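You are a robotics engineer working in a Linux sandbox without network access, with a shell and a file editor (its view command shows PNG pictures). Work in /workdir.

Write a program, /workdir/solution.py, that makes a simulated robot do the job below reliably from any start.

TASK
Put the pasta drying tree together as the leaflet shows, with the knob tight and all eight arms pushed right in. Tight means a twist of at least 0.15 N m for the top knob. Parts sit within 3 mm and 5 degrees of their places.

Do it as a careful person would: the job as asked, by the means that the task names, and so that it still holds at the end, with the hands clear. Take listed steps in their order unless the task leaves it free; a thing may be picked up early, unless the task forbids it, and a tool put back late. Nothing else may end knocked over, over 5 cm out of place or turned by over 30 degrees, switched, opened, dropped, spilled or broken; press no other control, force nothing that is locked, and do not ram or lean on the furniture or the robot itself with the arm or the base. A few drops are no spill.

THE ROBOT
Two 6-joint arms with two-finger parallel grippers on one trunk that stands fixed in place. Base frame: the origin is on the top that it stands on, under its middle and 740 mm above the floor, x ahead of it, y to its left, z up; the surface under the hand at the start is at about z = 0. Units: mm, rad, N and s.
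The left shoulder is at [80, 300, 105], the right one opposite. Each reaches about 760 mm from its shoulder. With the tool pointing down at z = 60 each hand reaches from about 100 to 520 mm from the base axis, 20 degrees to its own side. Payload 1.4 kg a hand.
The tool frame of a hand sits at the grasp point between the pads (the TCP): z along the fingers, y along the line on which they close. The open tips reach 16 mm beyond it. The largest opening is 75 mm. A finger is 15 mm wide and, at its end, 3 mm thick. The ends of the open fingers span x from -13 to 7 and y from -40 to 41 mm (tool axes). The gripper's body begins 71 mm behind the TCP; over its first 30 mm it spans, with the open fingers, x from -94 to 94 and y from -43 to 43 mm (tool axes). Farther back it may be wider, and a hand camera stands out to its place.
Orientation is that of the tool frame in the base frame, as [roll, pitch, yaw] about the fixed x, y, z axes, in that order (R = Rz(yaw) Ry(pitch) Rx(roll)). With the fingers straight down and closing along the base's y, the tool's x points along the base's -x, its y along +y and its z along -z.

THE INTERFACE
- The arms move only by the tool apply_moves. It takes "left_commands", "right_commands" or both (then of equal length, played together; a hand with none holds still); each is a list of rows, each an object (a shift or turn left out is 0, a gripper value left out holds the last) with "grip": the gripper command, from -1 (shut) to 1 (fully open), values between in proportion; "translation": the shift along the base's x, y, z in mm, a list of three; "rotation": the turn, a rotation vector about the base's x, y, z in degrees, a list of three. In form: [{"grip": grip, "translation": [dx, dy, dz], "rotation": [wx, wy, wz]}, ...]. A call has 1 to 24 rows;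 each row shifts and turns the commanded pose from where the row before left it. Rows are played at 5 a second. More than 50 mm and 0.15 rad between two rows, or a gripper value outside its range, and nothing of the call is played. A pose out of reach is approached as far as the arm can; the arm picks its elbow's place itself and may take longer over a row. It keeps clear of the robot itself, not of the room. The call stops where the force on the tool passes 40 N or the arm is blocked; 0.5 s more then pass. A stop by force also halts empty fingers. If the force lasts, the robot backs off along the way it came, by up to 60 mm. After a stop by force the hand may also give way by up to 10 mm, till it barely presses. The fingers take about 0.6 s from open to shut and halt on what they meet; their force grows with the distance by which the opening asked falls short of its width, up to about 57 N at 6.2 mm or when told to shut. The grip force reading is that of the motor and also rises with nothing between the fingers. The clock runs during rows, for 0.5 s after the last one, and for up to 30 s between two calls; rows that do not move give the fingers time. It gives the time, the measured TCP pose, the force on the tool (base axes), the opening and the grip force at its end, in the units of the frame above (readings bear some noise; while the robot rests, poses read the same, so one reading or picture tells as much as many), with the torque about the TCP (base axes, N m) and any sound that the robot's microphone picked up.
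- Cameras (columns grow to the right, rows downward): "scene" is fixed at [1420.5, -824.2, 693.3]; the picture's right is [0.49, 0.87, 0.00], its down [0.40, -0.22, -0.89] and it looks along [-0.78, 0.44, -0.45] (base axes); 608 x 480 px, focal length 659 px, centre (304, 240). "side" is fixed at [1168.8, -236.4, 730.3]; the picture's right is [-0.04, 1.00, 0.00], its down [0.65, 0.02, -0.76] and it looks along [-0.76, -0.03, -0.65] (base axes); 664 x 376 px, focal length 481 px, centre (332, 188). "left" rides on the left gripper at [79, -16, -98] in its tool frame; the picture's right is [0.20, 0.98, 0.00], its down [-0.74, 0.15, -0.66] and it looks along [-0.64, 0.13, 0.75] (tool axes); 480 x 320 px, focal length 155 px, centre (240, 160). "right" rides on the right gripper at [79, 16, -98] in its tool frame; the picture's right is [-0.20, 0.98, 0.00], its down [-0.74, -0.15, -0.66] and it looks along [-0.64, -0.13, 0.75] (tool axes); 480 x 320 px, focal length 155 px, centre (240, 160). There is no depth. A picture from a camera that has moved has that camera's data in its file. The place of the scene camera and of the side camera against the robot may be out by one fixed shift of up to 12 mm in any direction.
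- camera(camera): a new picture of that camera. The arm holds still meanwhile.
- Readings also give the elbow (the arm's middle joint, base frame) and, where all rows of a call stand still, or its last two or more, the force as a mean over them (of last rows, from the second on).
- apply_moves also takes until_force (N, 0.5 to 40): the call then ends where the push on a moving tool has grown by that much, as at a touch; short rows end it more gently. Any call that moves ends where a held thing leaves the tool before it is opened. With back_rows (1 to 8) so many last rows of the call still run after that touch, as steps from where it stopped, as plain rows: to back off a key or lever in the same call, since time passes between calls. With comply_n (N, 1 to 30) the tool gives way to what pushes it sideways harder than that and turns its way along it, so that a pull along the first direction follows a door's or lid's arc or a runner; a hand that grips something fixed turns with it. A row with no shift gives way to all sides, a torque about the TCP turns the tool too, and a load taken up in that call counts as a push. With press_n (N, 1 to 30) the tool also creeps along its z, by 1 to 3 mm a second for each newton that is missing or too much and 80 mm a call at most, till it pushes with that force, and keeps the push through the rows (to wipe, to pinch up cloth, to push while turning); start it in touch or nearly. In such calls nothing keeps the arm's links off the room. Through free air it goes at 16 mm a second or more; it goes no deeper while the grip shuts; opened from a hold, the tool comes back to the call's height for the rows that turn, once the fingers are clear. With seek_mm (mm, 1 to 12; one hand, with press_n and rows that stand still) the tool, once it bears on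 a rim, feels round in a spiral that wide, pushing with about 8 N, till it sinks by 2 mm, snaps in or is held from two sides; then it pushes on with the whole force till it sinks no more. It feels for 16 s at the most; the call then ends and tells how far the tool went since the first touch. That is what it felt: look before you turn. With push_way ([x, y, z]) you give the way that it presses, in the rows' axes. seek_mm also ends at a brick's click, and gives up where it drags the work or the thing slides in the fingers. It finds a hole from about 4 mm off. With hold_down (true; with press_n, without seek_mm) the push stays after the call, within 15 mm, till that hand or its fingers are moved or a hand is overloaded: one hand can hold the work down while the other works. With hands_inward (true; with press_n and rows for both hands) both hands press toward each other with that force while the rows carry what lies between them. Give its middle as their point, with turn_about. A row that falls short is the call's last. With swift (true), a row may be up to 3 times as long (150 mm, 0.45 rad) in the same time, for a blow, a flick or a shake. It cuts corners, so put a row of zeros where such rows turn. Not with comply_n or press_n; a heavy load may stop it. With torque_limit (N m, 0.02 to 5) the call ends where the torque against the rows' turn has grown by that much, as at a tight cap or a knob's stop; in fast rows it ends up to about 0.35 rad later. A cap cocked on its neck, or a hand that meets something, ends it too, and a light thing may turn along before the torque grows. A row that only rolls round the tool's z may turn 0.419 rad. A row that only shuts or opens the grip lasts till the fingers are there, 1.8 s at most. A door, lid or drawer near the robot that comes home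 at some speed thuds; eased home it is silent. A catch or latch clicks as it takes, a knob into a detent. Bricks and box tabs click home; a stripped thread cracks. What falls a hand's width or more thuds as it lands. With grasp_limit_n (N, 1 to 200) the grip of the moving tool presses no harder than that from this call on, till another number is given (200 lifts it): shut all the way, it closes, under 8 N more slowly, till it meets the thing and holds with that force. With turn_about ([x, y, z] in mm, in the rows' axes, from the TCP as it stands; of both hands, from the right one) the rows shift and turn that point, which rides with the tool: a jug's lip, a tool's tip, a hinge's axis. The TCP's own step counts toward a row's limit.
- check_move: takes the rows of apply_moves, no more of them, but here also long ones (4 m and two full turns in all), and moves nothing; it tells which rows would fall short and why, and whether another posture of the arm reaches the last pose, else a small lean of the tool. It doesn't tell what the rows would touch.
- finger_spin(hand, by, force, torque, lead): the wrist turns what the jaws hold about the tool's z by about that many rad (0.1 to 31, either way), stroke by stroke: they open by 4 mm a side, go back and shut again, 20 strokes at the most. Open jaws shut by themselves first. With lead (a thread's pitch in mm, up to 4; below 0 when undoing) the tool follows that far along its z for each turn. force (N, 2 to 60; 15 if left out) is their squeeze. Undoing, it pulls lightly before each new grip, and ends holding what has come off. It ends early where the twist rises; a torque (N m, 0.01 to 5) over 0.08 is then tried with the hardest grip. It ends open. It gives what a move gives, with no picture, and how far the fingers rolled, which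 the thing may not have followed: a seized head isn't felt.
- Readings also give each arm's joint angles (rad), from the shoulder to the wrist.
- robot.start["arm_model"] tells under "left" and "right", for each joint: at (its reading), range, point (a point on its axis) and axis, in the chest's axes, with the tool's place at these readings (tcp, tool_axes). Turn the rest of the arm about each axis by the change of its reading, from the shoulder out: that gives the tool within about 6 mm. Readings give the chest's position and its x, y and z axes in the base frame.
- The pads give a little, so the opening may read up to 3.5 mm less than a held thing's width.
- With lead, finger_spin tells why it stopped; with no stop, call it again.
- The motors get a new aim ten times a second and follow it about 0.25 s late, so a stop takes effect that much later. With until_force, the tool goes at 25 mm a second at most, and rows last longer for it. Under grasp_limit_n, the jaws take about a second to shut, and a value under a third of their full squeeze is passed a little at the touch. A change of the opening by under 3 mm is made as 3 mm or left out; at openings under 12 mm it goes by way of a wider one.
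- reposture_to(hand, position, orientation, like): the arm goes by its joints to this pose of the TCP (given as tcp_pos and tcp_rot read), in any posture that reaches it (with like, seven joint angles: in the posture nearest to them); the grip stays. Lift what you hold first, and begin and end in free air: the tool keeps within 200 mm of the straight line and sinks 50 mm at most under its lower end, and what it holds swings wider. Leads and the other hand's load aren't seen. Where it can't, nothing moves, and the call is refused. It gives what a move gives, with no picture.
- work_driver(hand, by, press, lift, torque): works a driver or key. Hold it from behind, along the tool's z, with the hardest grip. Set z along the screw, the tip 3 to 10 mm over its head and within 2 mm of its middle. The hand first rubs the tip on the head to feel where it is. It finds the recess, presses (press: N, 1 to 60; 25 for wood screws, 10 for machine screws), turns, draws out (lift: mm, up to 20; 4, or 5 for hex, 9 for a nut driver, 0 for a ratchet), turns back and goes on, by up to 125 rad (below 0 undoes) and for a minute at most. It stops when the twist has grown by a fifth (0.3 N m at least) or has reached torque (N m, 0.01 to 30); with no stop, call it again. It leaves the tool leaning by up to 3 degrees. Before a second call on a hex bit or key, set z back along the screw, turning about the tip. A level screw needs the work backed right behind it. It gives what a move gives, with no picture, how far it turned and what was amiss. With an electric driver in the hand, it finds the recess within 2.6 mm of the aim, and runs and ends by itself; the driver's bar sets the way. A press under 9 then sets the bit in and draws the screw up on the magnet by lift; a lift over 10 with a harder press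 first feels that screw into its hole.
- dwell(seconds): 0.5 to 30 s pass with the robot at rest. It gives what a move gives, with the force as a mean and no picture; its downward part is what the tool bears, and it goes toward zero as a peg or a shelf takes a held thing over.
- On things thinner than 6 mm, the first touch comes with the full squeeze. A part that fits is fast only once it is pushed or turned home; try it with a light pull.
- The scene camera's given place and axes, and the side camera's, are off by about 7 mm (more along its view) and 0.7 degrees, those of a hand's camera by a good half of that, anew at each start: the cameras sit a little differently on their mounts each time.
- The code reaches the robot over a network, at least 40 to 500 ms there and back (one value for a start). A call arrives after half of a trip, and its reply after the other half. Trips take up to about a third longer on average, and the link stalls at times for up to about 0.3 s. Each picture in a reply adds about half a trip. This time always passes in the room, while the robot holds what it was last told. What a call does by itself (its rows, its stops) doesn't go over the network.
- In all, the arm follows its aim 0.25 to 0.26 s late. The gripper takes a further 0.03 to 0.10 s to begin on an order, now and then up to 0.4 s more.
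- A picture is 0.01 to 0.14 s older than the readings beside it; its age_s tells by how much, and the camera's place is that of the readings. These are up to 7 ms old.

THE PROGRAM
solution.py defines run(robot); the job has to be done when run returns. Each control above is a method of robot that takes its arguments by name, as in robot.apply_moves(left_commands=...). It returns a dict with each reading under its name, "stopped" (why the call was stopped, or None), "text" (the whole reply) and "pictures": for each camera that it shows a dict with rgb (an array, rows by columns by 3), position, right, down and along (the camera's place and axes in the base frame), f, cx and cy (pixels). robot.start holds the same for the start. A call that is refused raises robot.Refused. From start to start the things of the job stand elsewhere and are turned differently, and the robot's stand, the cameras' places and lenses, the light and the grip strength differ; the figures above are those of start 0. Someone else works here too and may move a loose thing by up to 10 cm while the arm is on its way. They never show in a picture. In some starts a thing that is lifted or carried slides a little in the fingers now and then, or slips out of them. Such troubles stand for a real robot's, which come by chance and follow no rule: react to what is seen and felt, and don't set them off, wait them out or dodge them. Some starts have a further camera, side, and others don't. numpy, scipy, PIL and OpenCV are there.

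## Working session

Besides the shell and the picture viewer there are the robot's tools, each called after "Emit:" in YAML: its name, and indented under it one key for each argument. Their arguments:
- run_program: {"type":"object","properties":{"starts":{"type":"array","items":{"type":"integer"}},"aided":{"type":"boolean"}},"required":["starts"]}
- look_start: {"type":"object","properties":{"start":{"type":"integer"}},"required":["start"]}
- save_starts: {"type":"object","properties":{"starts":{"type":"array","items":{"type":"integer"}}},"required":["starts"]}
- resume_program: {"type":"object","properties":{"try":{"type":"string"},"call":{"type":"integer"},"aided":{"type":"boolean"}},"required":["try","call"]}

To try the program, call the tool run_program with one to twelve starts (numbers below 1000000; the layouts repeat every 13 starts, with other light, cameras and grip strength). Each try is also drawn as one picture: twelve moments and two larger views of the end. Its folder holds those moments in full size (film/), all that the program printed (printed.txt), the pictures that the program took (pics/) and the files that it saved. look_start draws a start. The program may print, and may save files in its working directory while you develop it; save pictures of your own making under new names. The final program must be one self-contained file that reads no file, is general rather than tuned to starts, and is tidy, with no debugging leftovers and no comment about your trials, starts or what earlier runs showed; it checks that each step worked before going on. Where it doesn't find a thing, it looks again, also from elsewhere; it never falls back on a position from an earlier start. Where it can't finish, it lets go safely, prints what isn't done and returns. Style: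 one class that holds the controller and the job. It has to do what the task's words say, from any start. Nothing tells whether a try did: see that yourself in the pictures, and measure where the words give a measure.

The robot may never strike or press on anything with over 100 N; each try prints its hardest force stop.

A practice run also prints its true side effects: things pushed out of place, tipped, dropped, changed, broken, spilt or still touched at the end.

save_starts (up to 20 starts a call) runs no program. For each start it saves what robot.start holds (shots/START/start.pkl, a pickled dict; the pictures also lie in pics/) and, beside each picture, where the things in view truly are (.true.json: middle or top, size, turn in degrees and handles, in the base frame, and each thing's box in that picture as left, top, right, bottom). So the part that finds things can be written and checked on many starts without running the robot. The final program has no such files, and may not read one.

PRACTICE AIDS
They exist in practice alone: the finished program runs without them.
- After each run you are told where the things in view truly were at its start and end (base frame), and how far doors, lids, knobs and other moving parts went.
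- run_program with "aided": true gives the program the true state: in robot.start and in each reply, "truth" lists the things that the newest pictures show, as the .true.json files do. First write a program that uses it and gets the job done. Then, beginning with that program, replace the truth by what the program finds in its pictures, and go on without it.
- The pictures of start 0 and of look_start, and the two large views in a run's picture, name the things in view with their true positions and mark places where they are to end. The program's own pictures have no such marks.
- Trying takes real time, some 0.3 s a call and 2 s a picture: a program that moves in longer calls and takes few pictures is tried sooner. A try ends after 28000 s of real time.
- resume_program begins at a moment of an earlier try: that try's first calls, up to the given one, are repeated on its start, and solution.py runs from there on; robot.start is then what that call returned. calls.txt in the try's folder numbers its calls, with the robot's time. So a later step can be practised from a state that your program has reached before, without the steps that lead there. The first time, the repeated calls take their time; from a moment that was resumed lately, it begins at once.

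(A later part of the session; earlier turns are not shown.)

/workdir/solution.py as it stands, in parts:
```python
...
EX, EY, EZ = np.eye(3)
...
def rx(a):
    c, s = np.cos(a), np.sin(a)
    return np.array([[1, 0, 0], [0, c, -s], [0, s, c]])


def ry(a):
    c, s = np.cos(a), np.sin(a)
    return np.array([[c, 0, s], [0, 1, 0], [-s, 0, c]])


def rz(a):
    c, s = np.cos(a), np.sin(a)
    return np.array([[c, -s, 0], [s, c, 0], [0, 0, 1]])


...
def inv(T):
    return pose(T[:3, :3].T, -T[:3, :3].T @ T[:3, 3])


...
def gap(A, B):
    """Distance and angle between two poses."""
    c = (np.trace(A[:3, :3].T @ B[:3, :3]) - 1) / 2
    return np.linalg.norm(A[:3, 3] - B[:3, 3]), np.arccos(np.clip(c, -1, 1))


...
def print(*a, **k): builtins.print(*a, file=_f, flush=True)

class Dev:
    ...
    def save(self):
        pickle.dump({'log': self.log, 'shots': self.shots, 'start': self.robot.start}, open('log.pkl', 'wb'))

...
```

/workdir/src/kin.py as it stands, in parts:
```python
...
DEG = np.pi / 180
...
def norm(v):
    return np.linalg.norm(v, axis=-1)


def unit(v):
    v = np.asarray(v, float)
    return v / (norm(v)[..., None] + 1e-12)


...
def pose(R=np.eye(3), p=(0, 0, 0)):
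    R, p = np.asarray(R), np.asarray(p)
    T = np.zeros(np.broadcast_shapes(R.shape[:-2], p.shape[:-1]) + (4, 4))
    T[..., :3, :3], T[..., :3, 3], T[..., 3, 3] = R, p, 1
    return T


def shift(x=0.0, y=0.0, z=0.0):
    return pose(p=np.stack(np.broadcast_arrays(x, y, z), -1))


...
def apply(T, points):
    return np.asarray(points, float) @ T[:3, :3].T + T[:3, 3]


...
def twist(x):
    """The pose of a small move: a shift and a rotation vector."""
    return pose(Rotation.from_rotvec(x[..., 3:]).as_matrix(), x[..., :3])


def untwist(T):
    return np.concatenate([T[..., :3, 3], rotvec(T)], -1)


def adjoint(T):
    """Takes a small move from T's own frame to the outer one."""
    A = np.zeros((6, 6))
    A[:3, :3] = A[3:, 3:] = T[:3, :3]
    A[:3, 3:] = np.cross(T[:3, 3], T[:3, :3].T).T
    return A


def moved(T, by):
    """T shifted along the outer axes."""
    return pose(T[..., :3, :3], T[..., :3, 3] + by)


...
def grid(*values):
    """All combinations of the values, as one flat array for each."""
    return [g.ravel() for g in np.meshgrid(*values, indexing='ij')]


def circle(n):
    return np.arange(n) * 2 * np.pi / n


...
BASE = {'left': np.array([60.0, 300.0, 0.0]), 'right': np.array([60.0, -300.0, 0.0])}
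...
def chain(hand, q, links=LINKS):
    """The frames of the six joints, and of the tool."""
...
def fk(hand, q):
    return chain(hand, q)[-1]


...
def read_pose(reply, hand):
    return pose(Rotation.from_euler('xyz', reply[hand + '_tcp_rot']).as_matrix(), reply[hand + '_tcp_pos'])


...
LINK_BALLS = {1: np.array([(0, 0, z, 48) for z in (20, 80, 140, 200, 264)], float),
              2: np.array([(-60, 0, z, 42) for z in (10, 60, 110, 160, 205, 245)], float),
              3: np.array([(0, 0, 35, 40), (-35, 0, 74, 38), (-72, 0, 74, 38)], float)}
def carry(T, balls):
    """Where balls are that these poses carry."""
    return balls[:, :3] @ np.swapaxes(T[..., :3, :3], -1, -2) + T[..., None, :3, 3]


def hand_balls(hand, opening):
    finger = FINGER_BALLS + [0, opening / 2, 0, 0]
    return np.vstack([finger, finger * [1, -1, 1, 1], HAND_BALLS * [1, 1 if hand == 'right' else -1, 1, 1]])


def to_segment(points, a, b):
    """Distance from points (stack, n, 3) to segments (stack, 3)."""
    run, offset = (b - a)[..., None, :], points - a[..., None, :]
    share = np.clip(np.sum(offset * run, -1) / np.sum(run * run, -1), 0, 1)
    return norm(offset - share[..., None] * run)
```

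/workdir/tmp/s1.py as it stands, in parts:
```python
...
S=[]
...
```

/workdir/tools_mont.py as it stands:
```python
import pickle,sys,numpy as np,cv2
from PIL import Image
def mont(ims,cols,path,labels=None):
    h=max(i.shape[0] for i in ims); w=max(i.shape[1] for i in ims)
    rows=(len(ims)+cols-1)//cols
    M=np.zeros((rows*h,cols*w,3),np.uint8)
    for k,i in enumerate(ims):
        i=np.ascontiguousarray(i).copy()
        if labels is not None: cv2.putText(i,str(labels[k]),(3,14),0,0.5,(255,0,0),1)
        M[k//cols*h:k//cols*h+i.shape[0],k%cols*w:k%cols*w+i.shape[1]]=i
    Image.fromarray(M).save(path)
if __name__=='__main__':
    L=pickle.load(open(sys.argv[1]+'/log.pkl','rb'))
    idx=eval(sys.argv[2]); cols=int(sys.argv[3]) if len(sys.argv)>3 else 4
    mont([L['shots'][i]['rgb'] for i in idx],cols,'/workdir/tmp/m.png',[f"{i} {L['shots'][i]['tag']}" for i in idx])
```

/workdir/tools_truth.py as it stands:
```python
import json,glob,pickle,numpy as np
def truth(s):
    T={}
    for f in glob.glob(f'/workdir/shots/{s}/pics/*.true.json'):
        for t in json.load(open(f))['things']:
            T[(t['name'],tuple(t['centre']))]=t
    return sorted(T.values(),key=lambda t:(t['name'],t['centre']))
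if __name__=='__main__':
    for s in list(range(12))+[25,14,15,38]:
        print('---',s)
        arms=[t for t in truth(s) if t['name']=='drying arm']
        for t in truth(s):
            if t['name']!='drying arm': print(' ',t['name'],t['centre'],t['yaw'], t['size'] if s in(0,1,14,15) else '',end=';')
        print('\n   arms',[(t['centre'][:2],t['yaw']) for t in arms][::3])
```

```bash
cd /workdir && cat > tmp/s2.py <<'EOF'
exec(open('tmp/s1.py').read().split("def seg")[0])
P=[];R=None;Fs=[]
for h,q,_ in S:
    F=chain(h,q); B=[(F[6],hand_balls(h,75)),(F[3],LINK_BALLS[3]),(F[2],LINK_BALLS[2])]
    P.append(np.vstack([carry(T,b) for T,b in B])); R=np.concatenate([b[:,3] for T,b in B]); Fs.append([BASE[h],F[1][:3,3],F[2][:3,3]])
P=np.array(P);Fs=np.array(Fs); nh=len(hand_balls('left',75))
def box(P,c,half): return norm(np.maximum(np.abs(P-c[:,None])-half,0))
def cl(x):
    d=[(to_segment(P,np.array([0,0,0.]),np.array([0,0,x[0]]))-R).min(1)-x[1],
       (to_segment(P,np.array([x[2],0,0.]),np.array([x[3],0,700.]))-R).min(1)-x[4],
       (to_segment(P[:,:nh],Fs[:,0],Fs[:,0]+[0,0,x[5]])-R[:nh]).min(1)-x[6],
       (to_segment(P[:,:nh],Fs[:,1],Fs[:,2])-R[:nh]).min(1)-x[7],
       (box(P[:,:nh],Fs[:,0],x[8:11])-R[:nh]).min(1)-10]
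    return np.array(d)
f=lambda x: np.maximum(0,(cl(x).min(0))*(2*y-1)+1)*np.where(y,1,.5)
s=least_squares(f,[60,45,30,-200,25,70,55,37.,40,105,25],loss='soft_l1',f_scale=4,x_scale=5); print(s.x)
for x in (s.x,):
  c=cl(x); m=c.min(0); print('bad',np.percentile(m[y==1],[50,80,90,95,99,100]),'ok',np.percentile(m[y==0],[0,2,5,10,20]))
  for k in range(5): print(k,np.sort(m[(y==1)&(c.argmin(0)==k)])[-8:],np.sort(m[(y==0)&(c.argmin(0)==k)])[:8])
  for i in np.argsort(-m*y)[:5]: print(S[i][0],S[i][1]/DEG,fk(S[i][0],S[i][1])[:3,3],c[:,i])
EOF
./py tmp/s2.py; ./py - <<'EOF'
from PIL import Image
ims=[Image.open(f'/workdir/shots/{s}/pics/000_{c}.png') for s,c in ((25,'side'),(25,'scene'),(6,'side'),(4,'side'))]
M=Image.new('RGB',(1328,856))
for i,im in enumerate(ims): M.paste(im,(664*(i%2),480*(i//2)))
M.save('/workdir/tmp/m.png')
EOF
```

```text
[  68.5   42.3   30.5 -213.3   25.9   86.8   68.9   34.4   16.4  103.2   48.9]
bad [-8.5 -1.2  0.5  3.2  9.2 10. ] ok [-29.6  -7.4  -2.8  -0.    7.2]
0 [-5.  -5.  -1.2 -0.5  0.1  1.6  3.3 10. ] [-6.6 -6.5 -2.6 -2.6 -2.2 -2.1 -2.1 -2. ]
1 [3.2 5.9 6.  6.3 7.4 8.5 9.4 9.5] [-13.  -12.8 -12.3 -11.5 -10.1 -10.   -8.3  -8. ]
2 [0.1 0.2 0.3 0.6 1.9 2.2 3.6 7.7] [-9.8 -8.6 -8.5 -8.  -7.5 -7.4 -6.1 -5.1]
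3 [-4.7 -3.  -2.4 -2.2 -1.2 -0.2  0.5  0.7] [-7.2 -5.  -1.7 -1.1  0.8  3.2  3.8  4.4]
4 [-3.9 -3.1 -2.6 -1.9 -1.1  0.4  0.9  2.6] [-29.6 -15.6  -3.3  -1.2  -0.6  -0.2   1.1   1.5]
right [ 84.9   2.3 120.8  66.2  -3.8  -7.3] [  71.3 -113.6   54.9] [10.  15.6 58.2 41.3 63.9]
right [ 97.  -12.3 109.8  70.9   0.1 -90.1] [ 71.8 -33.6 154.9] [ 57.4   9.5 151.9 153.1 141. ]
left [-100.4  -23.2  135.7   43.   -14.5   -1.7] [59.6 73.1 77.2] [14.4  9.4 26.  35.6 52.2]
left [-102.   -31.3  145.9   16.9  -27.2   32.7] [100.4  21.7 115.5] [20.4  8.5 66.  80.2 62. ]
right [ 48.8 -31.7 151.4  55.9  -0.7 -87.7] [ 184.1 -222.    20.2] [155.7 167.4   7.7  29.5  14.9]
```

View /workdir/tmp/m.png

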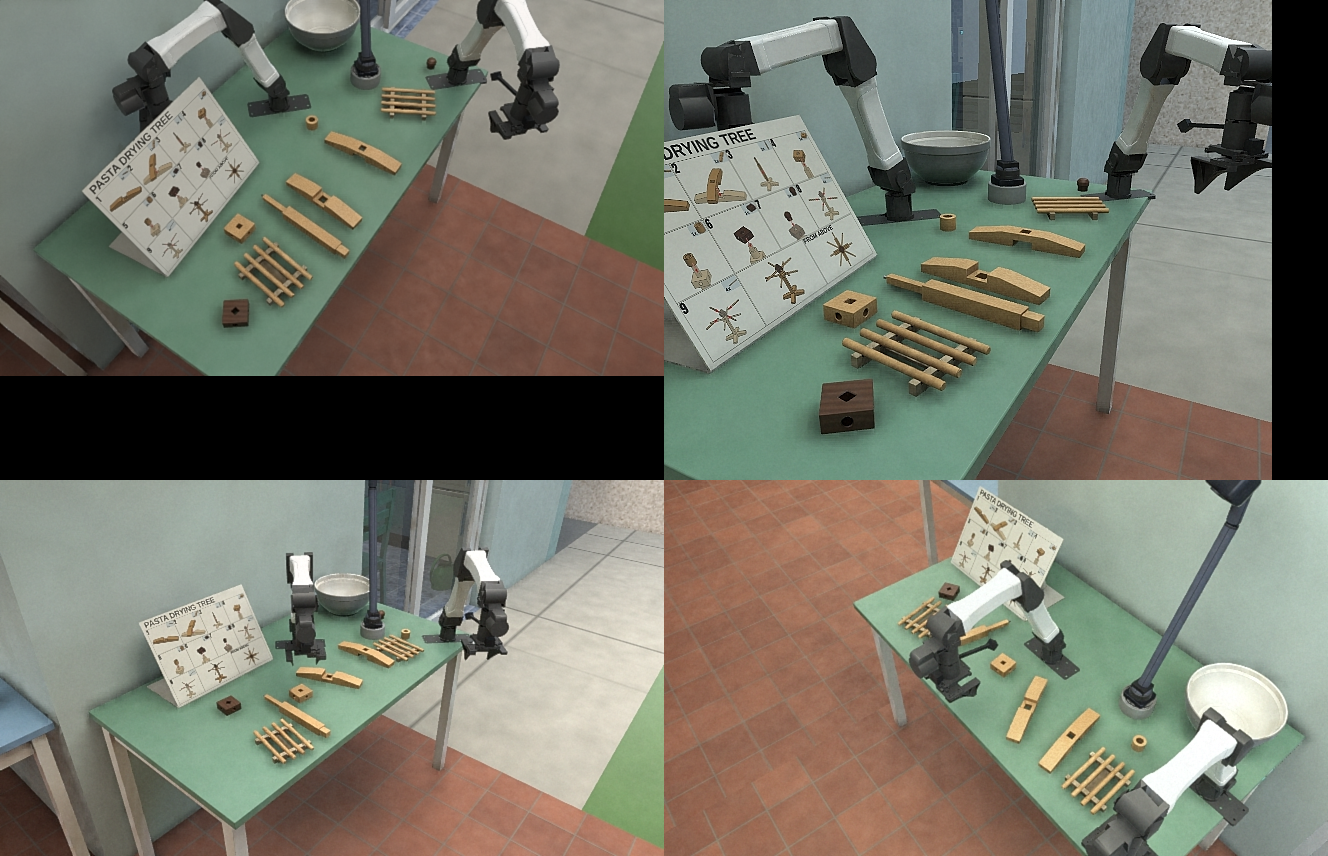

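```bash
cd /workdir && cat > src/shapes.py <<'EOF'


# ---------------------------------------------------------------- models of the parts

class Shape:
    """A thing's model in its own frame: edges to match, solids that hide, boxes and balls that collide."""

    STEP = 2.0

    def __init__(self, colour, symmetries=np.eye(4)[None]):
        self.colour, self.symmetries = colour, symmetries
        self.solids, self.cones, self.edges, self.boxes, self.balls = [], [], [], [], []
        self.rests, self.grasps = [], []

    def solid(self, lo, hi, cuts=()):
        """A box, cut by further planes (normal, offset)."""
        planes = [(*n, d) for n, d in zip(np.vstack([np.eye(3), -np.eye(3)]), [*hi, *(-np.array(lo, float))])]
        self.solids.append(np.array(planes + [(*unit(n), d / norm(n)) for n, d in cuts]))

    def block(self, lo, hi):
        """A box that collides, filled with balls for when it is carried."""
        lo, hi = np.array(lo, float), np.array(hi, float)
        self.boxes.append([(lo + hi) / 2, (hi - lo) / 2])
        r = min(hi - lo) / 2
        counts = np.ceil((hi - lo - 2 * r) / (1.5 * r)).astype(int) + 1
        self.balls += [(*p, r) for p in zip(*grid(*[np.linspace(a + r, b - r, n) for a, b, n in zip(lo, hi, counts)]))]

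    def edge(self, a, b, n1, n2):
        a, b = np.array(a, float), np.array(b, float)
        n = max(1, int(norm(b - a) / self.STEP + 0.37))
        self.edges += [[a + s * (b - a), (b - a) / n, unit(n1), unit(n2)] for s in (np.arange(n) + 0.5) / n]

    def square(self, T, half, hole=False):
        """The rim of a square face, or of a square hole, that looks along T's z axis."""
        for side in T @ rz(circle(4)):
            self.edge(*apply(side, [(half, -half, 0), (half, half, 0)]), T[:3, 2], side[:3, 0] * (-1 if hole else 1))

    def bar(self, half, z0, z1, ends=(True, True)):
        """A square bar along z."""
        self.solid((-half, -half, z0), (half, half, z1))
        self.block((-half, -half, z0), (half, half, z1))
        for T in rz(circle(4)):
            self.edge(*apply(T, [(half, half, z0), (half, half, z1)]), T[:3, 0], T[:3, 1])
        for end, T in zip(ends, (shift(z=z0) @ rx(np.pi), shift(z=z1))):
            if end:
                self.square(T, half)

    def rim(self, T, radius, n1, n2):
        """A circle about T's z axis; the normals beside it are given as (outward, along z)."""
        n = int(2 * np.pi * radius / self.STEP) // 4 * 4 + 4
        for R in (T @ rz(circle(n)))[:, :3, :3]:
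            self.edges.append([T[:3, 3] + radius * R[:, 0], R[:, 1] * 2 * np.pi * radius / n,
                               R @ unit([n1[0], 0, n1[1]]), R @ unit([n2[0], 0, n2[1]])])

    def turned(self, profile):
        """A turned body, given by (radius, z) from bottom to top."""
        steps = list(zip(profile, profile[1:]))
        normals = [(0, -1)] + [(b[1] - a[1], a[0] - b[0]) for a, b in steps] + [(0, 1)]
        for (r, z), n1, n2 in zip(profile, normals, normals[1:]):
            self.rim(shift(z=z), r, n1, n2)
        for (r0, z0), (r1, z1) in steps:
            self.cones.append((r0, z0, r1, z1))
            slope, r = (r0 - r1) / (z1 - z0), max(r0, r1)
            self.solid((-r, -r, z0), (r, r, z1),
                       [((np.cos(a), np.sin(a), slope), 0.97 * r0 + slope * z0) for a in circle(10)])
        r = max(r for r, _ in profile)
        self.block((-r, -r, profile[0][1]), (r, r, profile[-1][1]))

    def pinch(self, width, places, frame=np.eye(4), cost=0.0):
        """Grasps that close along the frame's y axis, coming from all round it. A place is (point, cost)."""
        for point, extra in places:
            for angle, depth in zip(*grid(circle(36), (5, 0, -4, -8))):
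                T = pose(p=point) @ frame @ ry(angle) @ shift(z=depth)
                self.grasps.append((T, width, cost + extra + max(0, -depth) ** 2 / 40))

    def finish(self):
        self.edges, self.boxes, self.balls = np.array(self.edges), np.array(self.boxes), np.array(self.balls)
        size = max(len(s) for s in self.solids)
        self.planes = np.array([np.vstack([s] + [s[:1]] * (size - len(s))) for s in self.solids])
        points = self.edges[:, 0]
        self.middle = (points.min(0) + points.max(0)) / 2
        self.radius = norm(points - self.middle).max() + 2
        self.grasps = [np.array(column) for column in zip(*self.grasps)]
        self.rests = [moved(T, -apply(T, self.middle) * [1, 1, 0] - apply(T, points)[:, 2].min() * EZ)
                      for T in self.rests]
        return self

    def contours(self, eye):
        """Edge points that face the eye: place, step along the edge, and the outward way (zero at a crease)."""
        P, D, N1, N2 = self.edges.transpose(1, 0, 2)
        view = unit(eye - P)
        f1, f2 = np.sum(N1 * view, 1), np.sum(N2 * view, 1)
        front, back = np.maximum(f1, f2), np.minimum(f1, f2)
        sharp = np.sum(N1 * N2, 1) < 0.6
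        keep = (front > 0) & ((back < 0) | (sharp & (back > 0.12)))
        found = [(P[keep], D[keep], ((N1 + N2) * (back < 0)[:, None])[keep])]
        for r0, z0, r1, z1 in self.cones:
            c = (r0 + (r1 - r0) / (z1 - z0) * (eye[2] - z0)) / max(norm(eye[:2]), 1e-6)
            if abs(c) < 1:
                n = max(1, int((z1 - z0) / self.STEP + 0.37))
                share = ((np.arange(n) + 0.5) / n)[:, None]
                for a in np.arctan2(eye[1], eye[0]) + np.arccos(c) * np.array([1, -1]):
                    out = np.array([np.cos(a), np.sin(a), 0])
                    start, run = r0 * out + z0 * EZ, (r1 - r0) * out + (z1 - z0) * EZ
                    found.append((start + share * run, np.tile(run / n, (n, 1)), np.tile(out, (n, 1))))
        return [np.vstack(part) for part in zip(*found)]

    def hides(self, eye, points, grow=-0.3):
        """Which of the points lie behind or inside this shape, seen from the eye."""
        hidden = np.zeros(len(points), bool)
        near = to_segment(self.middle[None], eye[None], points)[:, 0] < self.radius + max(grow, 0)
        if near.any():
            normals = self.planes[..., :3]
            rate = np.tensordot(points[near] - eye, normals, (1, 2))
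            t = (self.planes[..., 3] + grow - normals @ eye) / np.where(np.abs(rate) < 1e-9, 1e-9, rate)
            enter = np.where(rate < 0, t, 0).max(2).clip(0)
            leave = np.where(rate >= 0, t, 1).min(2).clip(None, 1)
            hidden[near] = (enter < leave).any(1)
        return hidden


SIDES = [np.eye(4), rx(np.pi / 2), rx(np.pi), rx(-np.pi / 2)]


def foot_shape(upper):
    s = Shape('pale', rz(circle(2)))
    notch, flat, toe, hole = 20.5, 44, 16, 10.4
    z0, z1 = (15, 30) if upper else (0, 15)
    half = [(notch, 15), (notch, 0), (120, 0), (120, toe), (flat, 30)] if upper else \
        [(120, 0), (120, toe), (flat, 30), (notch, 30), (notch, 15)]
    side = np.array(half + [(-x, z) for x, z in half[::-1]], float)
    runs = np.roll(side, -1, 0) - side
    normals = np.stack([runs[:, 1], 0 * runs[:, 0], -runs[:, 0]], 1)
    for i, (x, z) in enumerate(side):
        s.edge((x, -20, z), (x, 20, z), normals[i - 1], normals[i])
        for y in (-20, 20):
            s.edge((x, y, z), (x + runs[i, 0], y, z + runs[i, 1]), normals[i], (0, y, 0))
    s.square(shift(z=z1), hole, hole=True)
    s.square(shift(z=z0) @ rx(np.pi), hole, hole=True)
    slope = (30 - toe) / (120 - flat)
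    for k in (1, -1):
        s.solid((-120, -20, 0), (120, 20, 30), [((-k, 0, 0), -notch), ((k * slope, 0, 1), 30 + slope * flat)])
        s.solid((-flat, -20, z0), (flat, 20, z1), [((-k, 0, 0), -hole)])
        s.solid((-flat, -20, z0), (flat, 20, z1), [((0, -k, 0), -hole)])
    s.block((-75, -20, 0), (75, 20, 30))
    s.block((-120, -20, 0), (120, 20, 24))
    s.pinch(40, [((x, 0, 16), abs(x) / 30) for x in (-62, -48, -36, 36, 48, 62)])
    s.rests = SIDES
    return s.finish()


def post_shape():
    s = Shape('pale', rz(circle(4)))
    s.bar(10, 0, 28, (True, False))
    s.bar(14, 28, 208)
    s.bar(6.9, 208, 290, (False, True))
    s.turned([(3, 290), (3, 300)])
    s.pinch(28, [((0, 0, z), abs(z - 130) / 40) for z in (80, 105, 130, 155, 180)])
    s.rests = SIDES[1:2]
    return s.finish()


def hub_shape(colour, turn):
    """A hub in the frame of its faces; its square hole is turned against them."""
    s = Shape(colour, np.vstack([rz(circle(4)), shift(z=26) @ rx(np.pi) @ rz(circle(4))]))
    s.bar(29, 0, 26)
    s.solids.clear()
    for T in rz(circle(4)):
        s.solid((-29, -29, 0), (29, 29, 26), [(-(rz(turn) @ T)[:3, 0], -7.3)])
        s.rim(T @ shift(29, 0, 13) @ ry(np.pi / 2), 6.5, (0, 1), (-1, 0))
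    s.square(shift(z=26) @ rz(turn), 7.3, hole=True)
    s.square(rx(np.pi) @ rz(turn), 7.3, hole=True)
    s.pinch(58, [((x, 0, 13), abs(x) / 20) for x in (-14, 0, 14)])
    s.pinch(26, [((-14, 0, 13), 1.0)], rx(np.pi / 2))
    s.rests = SIDES[:2]
    return s.finish()


def collar_shape():
    s = Shape('pale', np.vstack([rz(circle(24)), shift(z=30) @ rx(np.pi) @ rz(circle(24))]))
    s.turned([(17.9, 0), (17.9, 30)])
    s.rim(shift(z=30), 10.2, (0, 1), (-1, 0))
    s.rim(shift(z=0), 10.2, (0, -1), (-1, 0))
    s.pinch(36, [((0, 0, 15), 0.0)])
    s.rests = SIDES[:2]
    return s.finish()


def knob_shape():
    s = Shape('dark', rz(circle(24)))
    s.turned([(13.7, 0), (13.7, 11.5), (16.8, 17), (16.8, 27), (9, 35)])
    s.pinch(34, [((0, 0, 22), 0.0)])
    s.rests = [np.eye(4), rx(np.pi), rx(np.pi / 2 - 0.18)]
    return s.finish()


def dowel_shape():
    s = Shape('pale', np.vstack([rz(circle(24)), rx(np.pi) @ rz(circle(24))]))
    s.turned([(6, -85), (6, 85)])
    s.pinch(12, [((0, 0, z), 0.0) for z in (-25, 0, 25, 70)])
    s.rests = SIDES[1:2]
    return s.finish()


def finger_shape(side, tip=(-6, 7, 2.5, 16), root=(-70, 7, 23, -52)):
    """A finger, with its inner face at y = 0. Its long edges are matched."""
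    s = Shape('robot')
    ends = np.array([[(x0, 0, z), (x1, 0, z), (x1, y, z), (x0, y, z)] for x0, x1, y, z in (tip, root)]) * [1, side, 1]
    faces = side * np.cross(np.roll(ends[1], -1, 0) - ends[1], ends[0] - ends[1])
    for i in range(4):
        s.edge(ends[0, i], ends[0, i] + 0.85 * (ends[1, i] - ends[0, i]), faces[i - 1], faces[i])
    s.solids.append(ConvexHull(np.vstack([*ends, ends[1] - 20 * EZ])).equations * [1, 1, 1, -1])
    return s.finish()
EOF
cat > src/picture.py <<'EOF'


# ---------------------------------------------------------------- pictures

class Picture:
    """A camera picture with its pinhole model; the pose has x right, y down and z along the view."""

    def __init__(self, shot):
        self.image = cv2.GaussianBlur(np.asarray(shot['rgb'], np.float32), (0, 0), 0.6)
        self.f = shot['f']
        self.centre = np.array([shot['cx'] - 0.5, shot['cy'] - 0.5])
        self.size = np.array(self.image.shape[1::-1])
        u, _, vt = np.linalg.svd(np.stack([shot['right'], shot['down'], shot['along']], 1))
        self.pose = pose(u @ vt, shot['position'])

    def project(self, points):
        return self.centre + self.f * points[..., :2] / np.maximum(points[..., 2:], 1e-3)

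    def rays(self, pixels):
        flat = (np.asarray(pixels, float) - self.centre) / self.f
        return np.concatenate([flat, np.ones_like(flat[..., :1])], -1)

    def inside(self, pixels, border=2):
        return np.all((pixels >= border) & (pixels <= self.size - 1 - border), -1)

    def sample(self, image, pixels):
        pixels = np.ascontiguousarray(pixels, np.float32)
        return cv2.remap(image, pixels, None, cv2.INTER_LINEAR, borderMode=cv2.BORDER_REPLICATE)
EOF
cat > tmp/fing.py <<'EOF'
for f in ('kin','shapes','picture'): exec(open(f'/workdir/src/{f}.py').read())
import pickle,glob
from tools_mont import mont
from scipy.optimize import least_squares
np.set_printoptions(precision=2,suppress=True,linewidth=200)
items=[]
for p in sorted(glob.glob('shots/*/start.pkl')):
    st=pickle.load(open(p,'rb'))
    for h in HANDS:
        pic=Picture(st['pictures'][h]); items.append((h,pic,inv(read_pose(st,h))@pic.pose,st['pictures'][h]['rgb']))
for h in HANDS:
    Ms=np.array([i[2] for i in items if i[0]==h]); print(h,Ms[:,:3,3].mean(0),Ms[:,:3,3].std(0),untwist(inv(Ms[0])@Ms)[:,3:].std(0)/DEG, [round(i[1].f) for i in items if i[0]==h])
ims=[]
for h,pic,M,rgb in items[:6]:
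    k=4; im=cv2.resize(rgb[120:280,100:380],None,fx=k,fy=k,interpolation=cv2.INTER_CUBIC); im=(255*(im/255)**0.6).astype(np.uint8)
    for sd in (1,-1):
        s=finger_shape(sd); X=inv(M)@shift(y=sd*37.5); P,D,O=s.contours(inv(X)[:3,3]); uv=pic.project(apply(X,P))
        for u,o in zip((uv+0.5-[100,120])*k,O): cv2.circle(im,tuple(u.astype(int)),1,(255,0,255) if o.any() else (0,255,255),-1)
    ims.append(cv2.resize(im,None,fx=.6,fy=.6,interpolation=cv2.INTER_AREA))
mont(ims,2,'tmp/m.png')
EOF
./py tmp/fing.py
```

```text
left [ 78.78 -16.44 -98.55] [0.61 0.55 0.28] [0.06 0.07 0.09] [155, 155, 155, 155, 155, 155, 155, 155, 155, 155, 155, 155, 155, 155, 155, 155, 155, 155, 155, 155, 155, 155, 155, 155, 155]
right [ 78.41  16.25 -97.36] [0.62 0.41 0.41] [0.05 0.07 0.08] [155, 155, 155, 155, 155, 155, 155, 155, 155, 155, 155, 155, 155, 155, 155, 155, 155, 155, 155, 155, 155, 155, 155, 155, 155]
```

View /workdir/tmp/m.png

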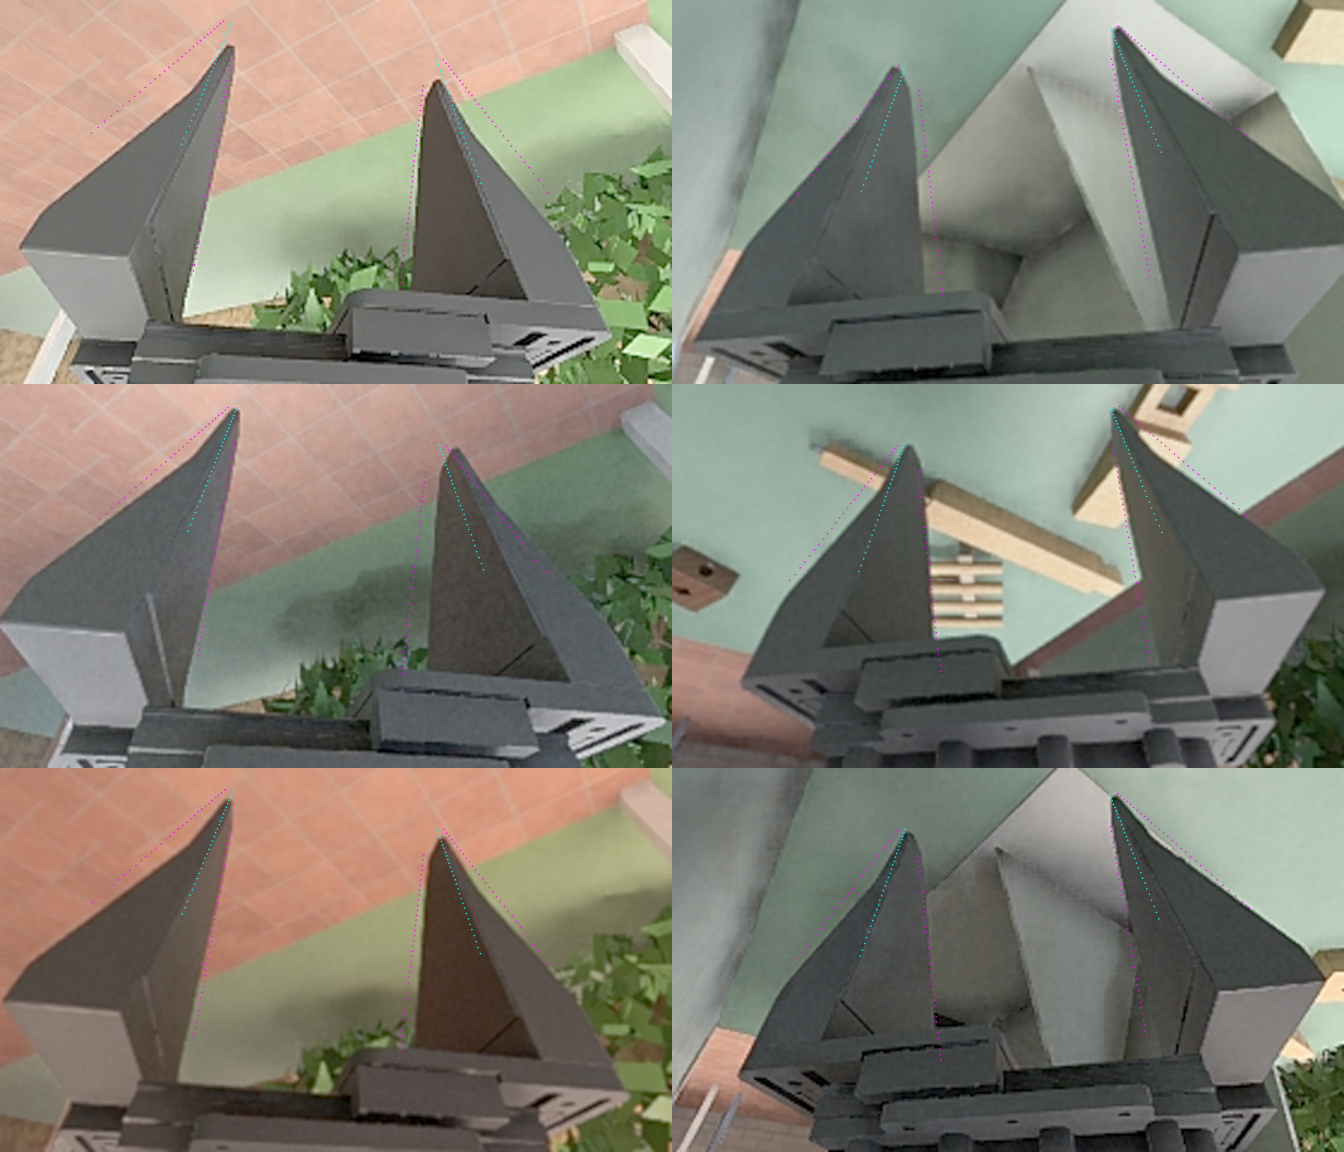

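```bash
cd /workdir && cat > tmp/col.py <<'EOF'
for f in ('kin','shapes','picture'): exec(open(f'/workdir/src/{f}.py').read())
import pickle,glob
from tools_truth import truth
np.set_printoptions(precision=2,suppress=True,linewidth=200)
R={}
for p in sorted(glob.glob('shots/*/start.pkl')):
    s=p.split('/')[1]; st=pickle.load(open(p,'rb')); T=truth(s)
    for c in ('scene','side','right','left'):
        pic=Picture(st['pictures'][c]); im=pic.image+4; a=np.log(im[...,0]/im[...,1]); b=np.log(im[...,2]/im[...,1]); l=im.mean(2)
        def stat(name,m):
            if m.sum()>15: R.setdefault((c in HANDS,name),[]).append([np.median(a[m]),np.median(b[m]),np.median(l[m])]); return R[(c in HANDS,name)][-1]
        def around(pt,r):
            X=apply(inv(pic.pose),pt); m=np.zeros(a.shape,np.uint8)
            if X[2]>20: cv2.circle(m,tuple(np.clip(pic.project(X),-5000,5000).astype(int)),int(r*pic.f/X[2]),1,-1)
            return m>0
        tab=np.zeros(a.shape,bool); pale=tab.copy(); dark=tab.copy()
        for t in T:
            if t['name'] in('lower cross foot','upper cross foot','pasta tree post','pale hub'): m=around(t['centre'],60); tab|=m; pale|=m
            if t['name'] in('dark hub',): dark|=around(t['centre'],40)
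        t0=stat('table',tab&(a<-0.1)&(l>70))
        for n,m in (('pale',pale&(a>0.1)&(l>70)),('dark',dark&(a>0.1)&(l<110))):
            v=stat(n,m)
            if v and t0: R.setdefault((c in HANDS,n+'-table'),[]).append([v[0]-t0[0],v[1]-t0[1],v[2]/t0[2]])
        if c in HANDS:
            m=np.zeros(a.shape,bool); m[265:290,200:280]=1; v=stat('grip',m)
            if t0: R.setdefault((1,'grip-table'),[]).append([v[0]-t0[0],v[1]-t0[1],v[2]/t0[2]])
for k,v in sorted(R.items()): v=np.array(v); print(k,len(v),'min',v.min(0),'med',np.median(v,0),'max',v.max(0))
EOF
./py tmp/col.py
```

```text
(False, 'dark') 50 min [ 0.17 -0.36 35.97] med [ 0.26 -0.24 68.04] max [ 0.51 -0.1  98.35]
(False, 'dark-table') 49 min [ 0.4  -0.12  0.32] med [ 0.48 -0.05  0.57] max [0.53 0.05 0.83]
(False, 'pale') 50 min [ 0.15 -0.45 90.67] med [  0.2   -0.35 142.87] max [  0.41  -0.25 187.16]
(False, 'pale-table') 49 min [ 0.38 -0.24  0.72] med [ 0.42 -0.16  1.25] max [ 0.45 -0.14  1.44]
(False, 'table') 49 min [-0.28 -0.25 96.38] med [ -0.22  -0.18 123.38] max [ -0.12  -0.11 152.58]
(True, 'dark') 12 min [ 0.18 -0.33 38.9 ] med [ 0.27 -0.24 63.63] max [ 0.38 -0.14 87.62]
(True, 'dark-table') 12 min [ 0.34 -0.16  0.28] med [ 0.44 -0.07  0.55] max [0.57 0.05 0.59]
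(True, 'grip') 50 min [-0.17 -0.1  19.89] med [-0.04 -0.01 44.93] max [  0.17   0.07 119.66]
(1, 'grip-table') 23 min [0.05 0.1  0.16] med [0.15 0.16 0.33] max [0.21 0.24 0.44]
(True, 'pale') 21 min [ 0.11 -0.41 99.92] med [  0.19  -0.33 140.13] max [  0.29  -0.29 217.  ]
(True, 'pale-table') 21 min [ 0.28 -0.26  0.56] med [ 0.39 -0.15  1.23] max [ 0.42 -0.13  1.44]
(True, 'table') 23 min [-0.28 -0.22 72.09] med [ -0.18  -0.17 113.61] max [ -0.1   -0.11 181.51]
```

```bash
cd /workdir && cat > src/picture.py <<'EOF'


# ---------------------------------------------------------------- pictures

def ramp(value, zero, one):
    return np.clip((value - zero) / (one - zero), 0, 1)


class Picture:
    """A camera picture with its pinhole model; the pose has x right, y down and z along the view."""

    WAYS = 8

    def __init__(self, shot):
        self.image = cv2.GaussianBlur(np.asarray(shot['rgb'], np.float32), (0, 0), 0.6)
        self.f = shot['f']
        self.centre = np.array([shot['cx'] - 0.5, shot['cy'] - 0.5])
        self.size = np.array(self.image.shape[1::-1])
        u, _, vt = np.linalg.svd(np.stack([shot['right'], shot['down'], shot['along']], 1))
        self.pose = pose(u @ vt, shot['position'])
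        red, green, blue = np.log(self.image + 4).transpose(2, 0, 1)
        self.tones = np.stack([red - green, blue - green, green], -1)
        across, down = (cv2.Sobel(self.image, cv2.CV_32F, i, 1 - i) / 8 for i in (1, 0))
        xx, xy, yy = (np.sum(a * b, 2) for a, b in ((across, across), (across, down), (down, down)))
        steps = [np.sqrt(np.abs(np.cos(a) ** 2 * xx + np.sin(2 * a) * xy + np.sin(a) ** 2 * yy), dtype=np.float32)
                 for a in circle(self.WAYS) / 2]
        self.edges = np.array([cv2.GaussianBlur(ramp(step - steps[i - self.WAYS // 2], 1.0, 9.0), (0, 0), 1.0)
                               for i, step in enumerate(steps)])
        self.colours = {}

    def classify(self, table):
        """Tells wood, table and robot apart, given the table's tones in this camera."""
        red, blue, light = (self.tones - np.float32(table)).transpose(2, 0, 1)
        wood = ramp(red, 0.17, 0.29)
        self.colours = {'wood': wood, 'pale': wood * ramp(light, -1.5, -1.0), 'dark': wood * ramp(light, 0.1, -0.2),
                        'robot': ramp(light, 0.0, -0.4) * ramp(red, 0.42, 0.32),
                        'table': ramp(np.hypot(red, 0.8 * blue), 0.11, 0.07) * ramp(light, -1.3, -1.0)}

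    def project(self, points):
        return self.centre + self.f * points[..., :2] / np.maximum(points[..., 2:], 1e-3)

    def inside(self, pixels, border=2):
        return np.all((pixels >= border) & (pixels <= self.size - 1 - border), -1)

    def sample(self, image, pixels):
        pixels = np.ascontiguousarray(pixels, np.float32)
        return cv2.remap(image, pixels, None, cv2.INTER_LINEAR, borderMode=cv2.BORDER_REPLICATE)

    def on_plane(self, camera, height=0.0):
        """Where each pixel's ray meets a level plane; far away if it doesn't."""
        flat = (np.stack(np.meshgrid(*map(np.arange, self.size)), -1) - self.centre) / self.f
        rays = flat @ camera[:3, :2].T + camera[:3, 2]
        return camera[:2, 3] + rays[..., :2] * (camera[2, 3] - height) / np.maximum(-rays[..., 2:], 1e-3)


class Outline:
    """The edges that a shape shows in a picture, and their fit to that picture."""

    def __init__(self, picture, shape, X, hidden):
        """X is the shape's pose in the camera's frame; hidden tells which points there other things cover."""
        self.picture, self.shape = picture, shape
        eye = inv(X)[:3, 3]
        P, D, out = shape.contours(eye)
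        seen = apply(X, P)
        pixels = picture.project(seen)
        length = norm(picture.project(apply(X, P + D)) - pixels)
        keep = np.flatnonzero((seen[:, 2] > 20) & picture.inside(pixels, 4) & (length > 0.05))
        spacing = max(1.5, length[keep].sum() / 260)
        keep = keep[np.diff(np.cumsum(length[keep]) // spacing, prepend=-1) > 0]
        keep = keep[~shape.hides(eye, P[keep])]
        keep = keep[~hidden(seen[keep])]
        self.points, self.steps, self.outward = P[keep], D[keep], out[keep]
        self.lengths = np.maximum(length[keep], spacing)
        self.outer = self.outward.any(1)
        self.length = self.lengths.sum()

    def at(self, X):
        """Pixels, outward normals, and how the pixels follow a small move of the shape."""
        picture, seen = self.picture, apply(X, self.points)
        pixels = picture.project(seen)
        lens = np.concatenate([np.tile(picture.f * np.eye(2), (len(seen), 1, 1)),
                               (picture.centre - pixels)[..., None]], 2) @ X[:3, :3] / seen[:, 2, None, None]
        normals = unit(np.einsum('nij,nj->ni', lens, self.steps))[:, ::-1] * [1, -1]
        normals[np.einsum('ni,nij,nj->n', normals, lens, self.outward) < 0] *= -1
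        return pixels, normals, np.concatenate([lens, np.cross(self.points[:, None], lens)], 2)

    def spread(self, X, cov):
        """The ways in which the pose is unsure (columns, one sigma each), and the pixels that each amounts to."""
        _, normals, flow = self.at(X)
        rows = np.einsum('ni,nij->nj', normals, flow)
        root = np.linalg.cholesky(cov + 1e-12 * np.eye(6))
        sizes, ways = np.linalg.eigh(root.T @ rows.T @ rows @ root / len(rows))
        return root @ ways, np.sqrt(sizes.clip(0))

    def guesses(self, X, cov, rng):
        """The few poses within the uncertainty at which the outline lies best on edges."""
        ways, sizes = self.spread(X, cov)
        if sizes[-1] < 0.7:
            return [X]
        picture, some = self.picture, slice(None, None, 1 + len(self.points) // 70)
        pixels, normals, flow = (a[some] for a in self.at(X))
        draws = 1.3 * rng.standard_normal((int(min(9000, 3 * np.prod(1 + 3 * sizes))), 6)) * (sizes > 0.35)
        draws[0] = 0
        shifted = pixels + (draws @ (flow @ ways).reshape(-1, 6).T).reshape(len(draws), -1, 2)
        u, v = np.clip(np.rint(shifted).astype(np.int32), 0, picture.size - 1).transpose(2, 0, 1)
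        way = np.rint(np.arctan2(normals[:, 1], normals[:, 0]) / np.pi * picture.WAYS).astype(int) % picture.WAYS
        colour = picture.sample(picture.colours[self.shape.colour], shifted - 1.5 * normals * self.outer[some, None])
        score = np.mean((0.25 + picture.edges[way, v, u]) * colour, 1) - 0.004 * np.sum(draws ** 2, 1)
        found = []
        for _ in range(3):
            best = draws[score.argmax()]
            found.append(X @ twist(ways @ best))
            score[norm((draws - best) * sizes) < 2.5] = -1
            if score.max() < 0:
                break
        return found

    def offsets(self, pixels, normals, reach):
        """How far along its normal each point finds an edge, and how clear that edge is."""
        picture, along = self.picture, np.arange(-reach - 1, reach + 1.1, 0.5)
        profile = picture.sample(picture.image, pixels[:, None] + along[:, None] * normals[:, None])
        step = norm(profile[:, 2:] - profile[:, :-2])
        peaks = (step[:, 1:-1] >= step[:, :-2]) & (step[:, 1:-1] > step[:, 2:])
        score = np.minimum(step[:, 1:-1], 30) * peaks * np.exp(-0.5 * (along[2:-2] / reach) ** 2)
        i, j = np.arange(len(score)), score.argmax(1)
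        a, b, c = step[i, j], step[i, j + 1], step[i, j + 2]
        offset = along[j + 2] + np.clip(0.25 * (a - c) / np.minimum(a - 2 * b + c, -1e-6), -0.5, 0.5)
        inner = pixels + (offset - 1.5 * self.outer)[:, None] * normals
        colour = picture.sample(picture.colours[self.shape.colour], inner[None])[0]
        return offset, ramp(score[i, j], 4, 14) * ramp(colour, 0.1, 0.5)

    def refine(self, X, prior, cov, reaches):
        """Draws the pose onto the edges. Gives it, the share of edges found, and what they tell of prior's error."""
        stiffness = np.linalg.inv(cov + 1e-12 * np.eye(6))
        for reach in reaches:
            pixels, normals, flow = self.at(X)
            offset, clear = self.offsets(pixels, normals, reach)
            rows, so_far, x = np.einsum('ni,nij->nj', normals, flow), untwist(inv(prior) @ X), np.zeros(6)
            for _ in range(3):
                weight = clear * np.minimum(self.lengths, 3) / (1 + ((offset - rows @ x) * 2.5 / reach) ** 2) ** 2
                information, pull = rows.T @ (rows * weight[:, None]), rows.T @ (weight * offset)
                x = np.linalg.solve(information + stiffness, pull - stiffness @ so_far)
            X = X @ twist(x)
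        worth = self.lengths * np.where(self.outer, 1, 0.35)
        share = np.sum(worth * ramp(clear, 0, 0.5) * ramp(np.abs(offset - rows @ x), 1.2, 0.6)) / worth.sum()
        return X, share, information, information @ so_far + pull


def match(picture, shape, X, cov, hidden, rng, outline=None):
    """Fits a shape whose pose in the camera's frame is about X. Gives what refine gives and the edges' length."""
    outline = outline or Outline(picture, shape, X, hidden)
    if outline.length < 20:
        return None
    fits = [outline.refine(guess, X, cov, (3, 2)) for guess in outline.guesses(X, cov, rng)]
    best = max(fits, key=lambda fit: fit[1])[0]
    if gap(best, X)[0] > 0.7 or gap(best, X)[1] > DEG:
        outline = Outline(picture, shape, best, hidden)
    return (*outline.refine(best, X, cov, (2, 1.5, 1.5)), outline.length) if outline.length >= 20 else None
EOF
cat > tmp/fing2.py <<'EOF'
for f in ('kin','shapes','picture'): exec(open(f'/workdir/src/{f}.py').read())
import pickle,glob,time
from tools_mont import mont
np.set_printoptions(precision=2,suppress=True,linewidth=200)
def fshape(p):
    s=Shape('robot')
    secs=[(p[0],p[1],p[2],14),(p[3],p[4],p[5],p[6]),(p[7],p[8],p[9],-44)]
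    for side in (1,-1):
      ends=np.array([[(x0,0,z),(x1,0,z),(x1,y,z),(x0,y,z)] for x0,x1,y,z in secs])*[1,side,1]+[0,side*(37.5+p[10]),0]
      for a,b in zip(ends,ends[1:]):
        faces=side*np.cross(np.roll(b,-1,0)-b,a-b)
        for i in range(4):
            n=12; s.edges+=[[a[i]+t*(b[i]-a[i]),(b[i]-a[i])/n,unit(faces[i-1]),unit(faces[i])] for t in (np.arange(n)+.5)/n]
      s.solids.append(np.array([[0,0,1,-500.]]))
    return s.finish()
items=[]
for pth in sorted(glob.glob('shots/*/start.pkl')):
    st=pickle.load(open(pth,'rb'))
    for h in HANDS:
        pic=Picture(st['pictures'][h]); pic.classify((-0.2,-0.17,np.log(125))); M=inv(read_pose(st,h))@pic.pose; items.append([h,pic,inv(M),st['pictures'][h]['rgb'],None])
p=np.array([-7,7,2.5,-28,7,6,-8,-63,7,21,0.])
rng=np.random.default_rng(0); nohide=lambda P:np.zeros(len(P),bool)
for it in range(7):
    s=fshape(p); sp=[fshape(p+1e-2*e) for e in np.eye(len(p))]; A=np.eye(len(p))*1e-2; b=np.zeros(len(p)); sh=[]; t0=time.time()
    for itx in items:
        h,pic,X0,rgb,_=itx; Ad=adjoint(inv(X0)); cov=Ad@np.diag([3.]*3+[.35*DEG]*3)**2@Ad.T
        o=Outline(pic,s,X0,nohide); k=o.outer
        for a in ('points','steps','outward','lengths','outer'): setattr(o,a,getattr(o,a)[k])
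        X,share,_,_=max([o.refine(g,X0,cov,(3,2,2,1.5)) for g in o.guesses(X0,cov,rng)],key=lambda f:f[1]); itx[4]=X; sh.append(share)
        idx=[np.argmin(norm(s.edges[:,0]-q)) for q in o.points]
        px,n,fl=o.at(X); e,c=o.offsets(px,n,2); J=np.einsum('ni,nij->nj',n,fl); w=c/(1+e**2/.5)
        Jp=np.stack([np.einsum('ni,nij,nj->n',n,fl[:,:,:3],(q.edges[idx,0]-s.edges[idx,0])/1e-2) for q in sp],1)
        K=np.linalg.inv(cov); H=J.T@(J*w[:,None])+K; g=J.T@(w*e)-K@untwist(inv(X0)@X); B=Jp.T@(J*w[:,None])
        A+=Jp.T@(Jp*w[:,None])-B@np.linalg.solve(H,B.T); b+=Jp.T@(w*e)-B@np.linalg.solve(H,g)
    p=p+np.linalg.solve(A+np.eye(len(p))*.5,b); print(p,np.percentile(sh,[0,10,50]),time.time()-t0)
for h in HANDS:
    E=np.array([untwist(i[2]@inv(i[4])) for i in items if i[0]==h]); print(h,E.mean(0)*[1,1,1,57,57,57],E.std(0)*[1,1,1,57,57,57])
ims=[]
for h,pic,_,rgb,X in items[:6]:
    k=4; im=cv2.resize(rgb[120:280,100:380],None,fx=k,fy=k,interpolation=cv2.INTER_CUBIC); im=(255*(im/255)**0.6).astype(np.uint8)
    P,D,O=s.contours(inv(X)[:3,3]); uv=pic.project(apply(X,P))
    for u,o in zip((uv+0.5-[100,120])*k,O): cv2.circle(im,tuple(u.astype(int)),2,(255,0,255) if o.any() else (0,255,255),-1)
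    ims.append(cv2.resize(im,None,fx=.6,fy=.6,interpolation=cv2.INTER_AREA))
mont(ims[:4],2,'tmp/m.png')
EOF
./py tmp/fing2.py
```

```text
[ -9.7    6.11   2.51 -28.2    6.38   6.6  -10.7  -59.79   6.94  19.95   0.74] [0.12 0.56 0.67] 0.45812010765075684
[-11.68   5.39   2.61 -29.95   6.     6.66 -11.2  -55.08   6.7   19.73   1.25] [0.14 0.65 0.75] 0.45798683166503906
[-12.35   5.25   2.45 -30.86   6.08   6.41 -11.63 -52.68   7.16  18.88   1.37] [0.15 0.76 0.86] 0.44609522819519043
[-12.27   5.39   2.33 -30.93   6.35   6.23 -12.   -51.84   7.59  18.37   1.27] [0.16 0.77 0.91] 0.4463531970977783
[-11.92   5.59   2.24 -30.82   6.59   6.19 -12.4  -51.22   7.93  18.05   1.23] [0.16 0.8  0.92] 0.4370999336242676
[-11.45   5.8    2.15 -30.58   6.81   6.17 -12.7  -50.72   8.14  17.9    1.13] [0.16 0.8  0.93] 0.44315576553344727
[-10.97   5.99   2.1  -30.32   7.02   6.15 -12.97 -50.26   8.34  17.8    1.03] [0.16 0.8  0.93] 0.43342018127441406
left [ 0.95 -0.63  2.15  0.05 -0.03 -0.32] [2.4  2.5  4.97 0.15 0.13 0.2 ]
right [ 0.27  0.91 -1.68  0.05  0.06  0.35] [2.58 1.63 3.85 0.13 0.13 0.2 ]
```

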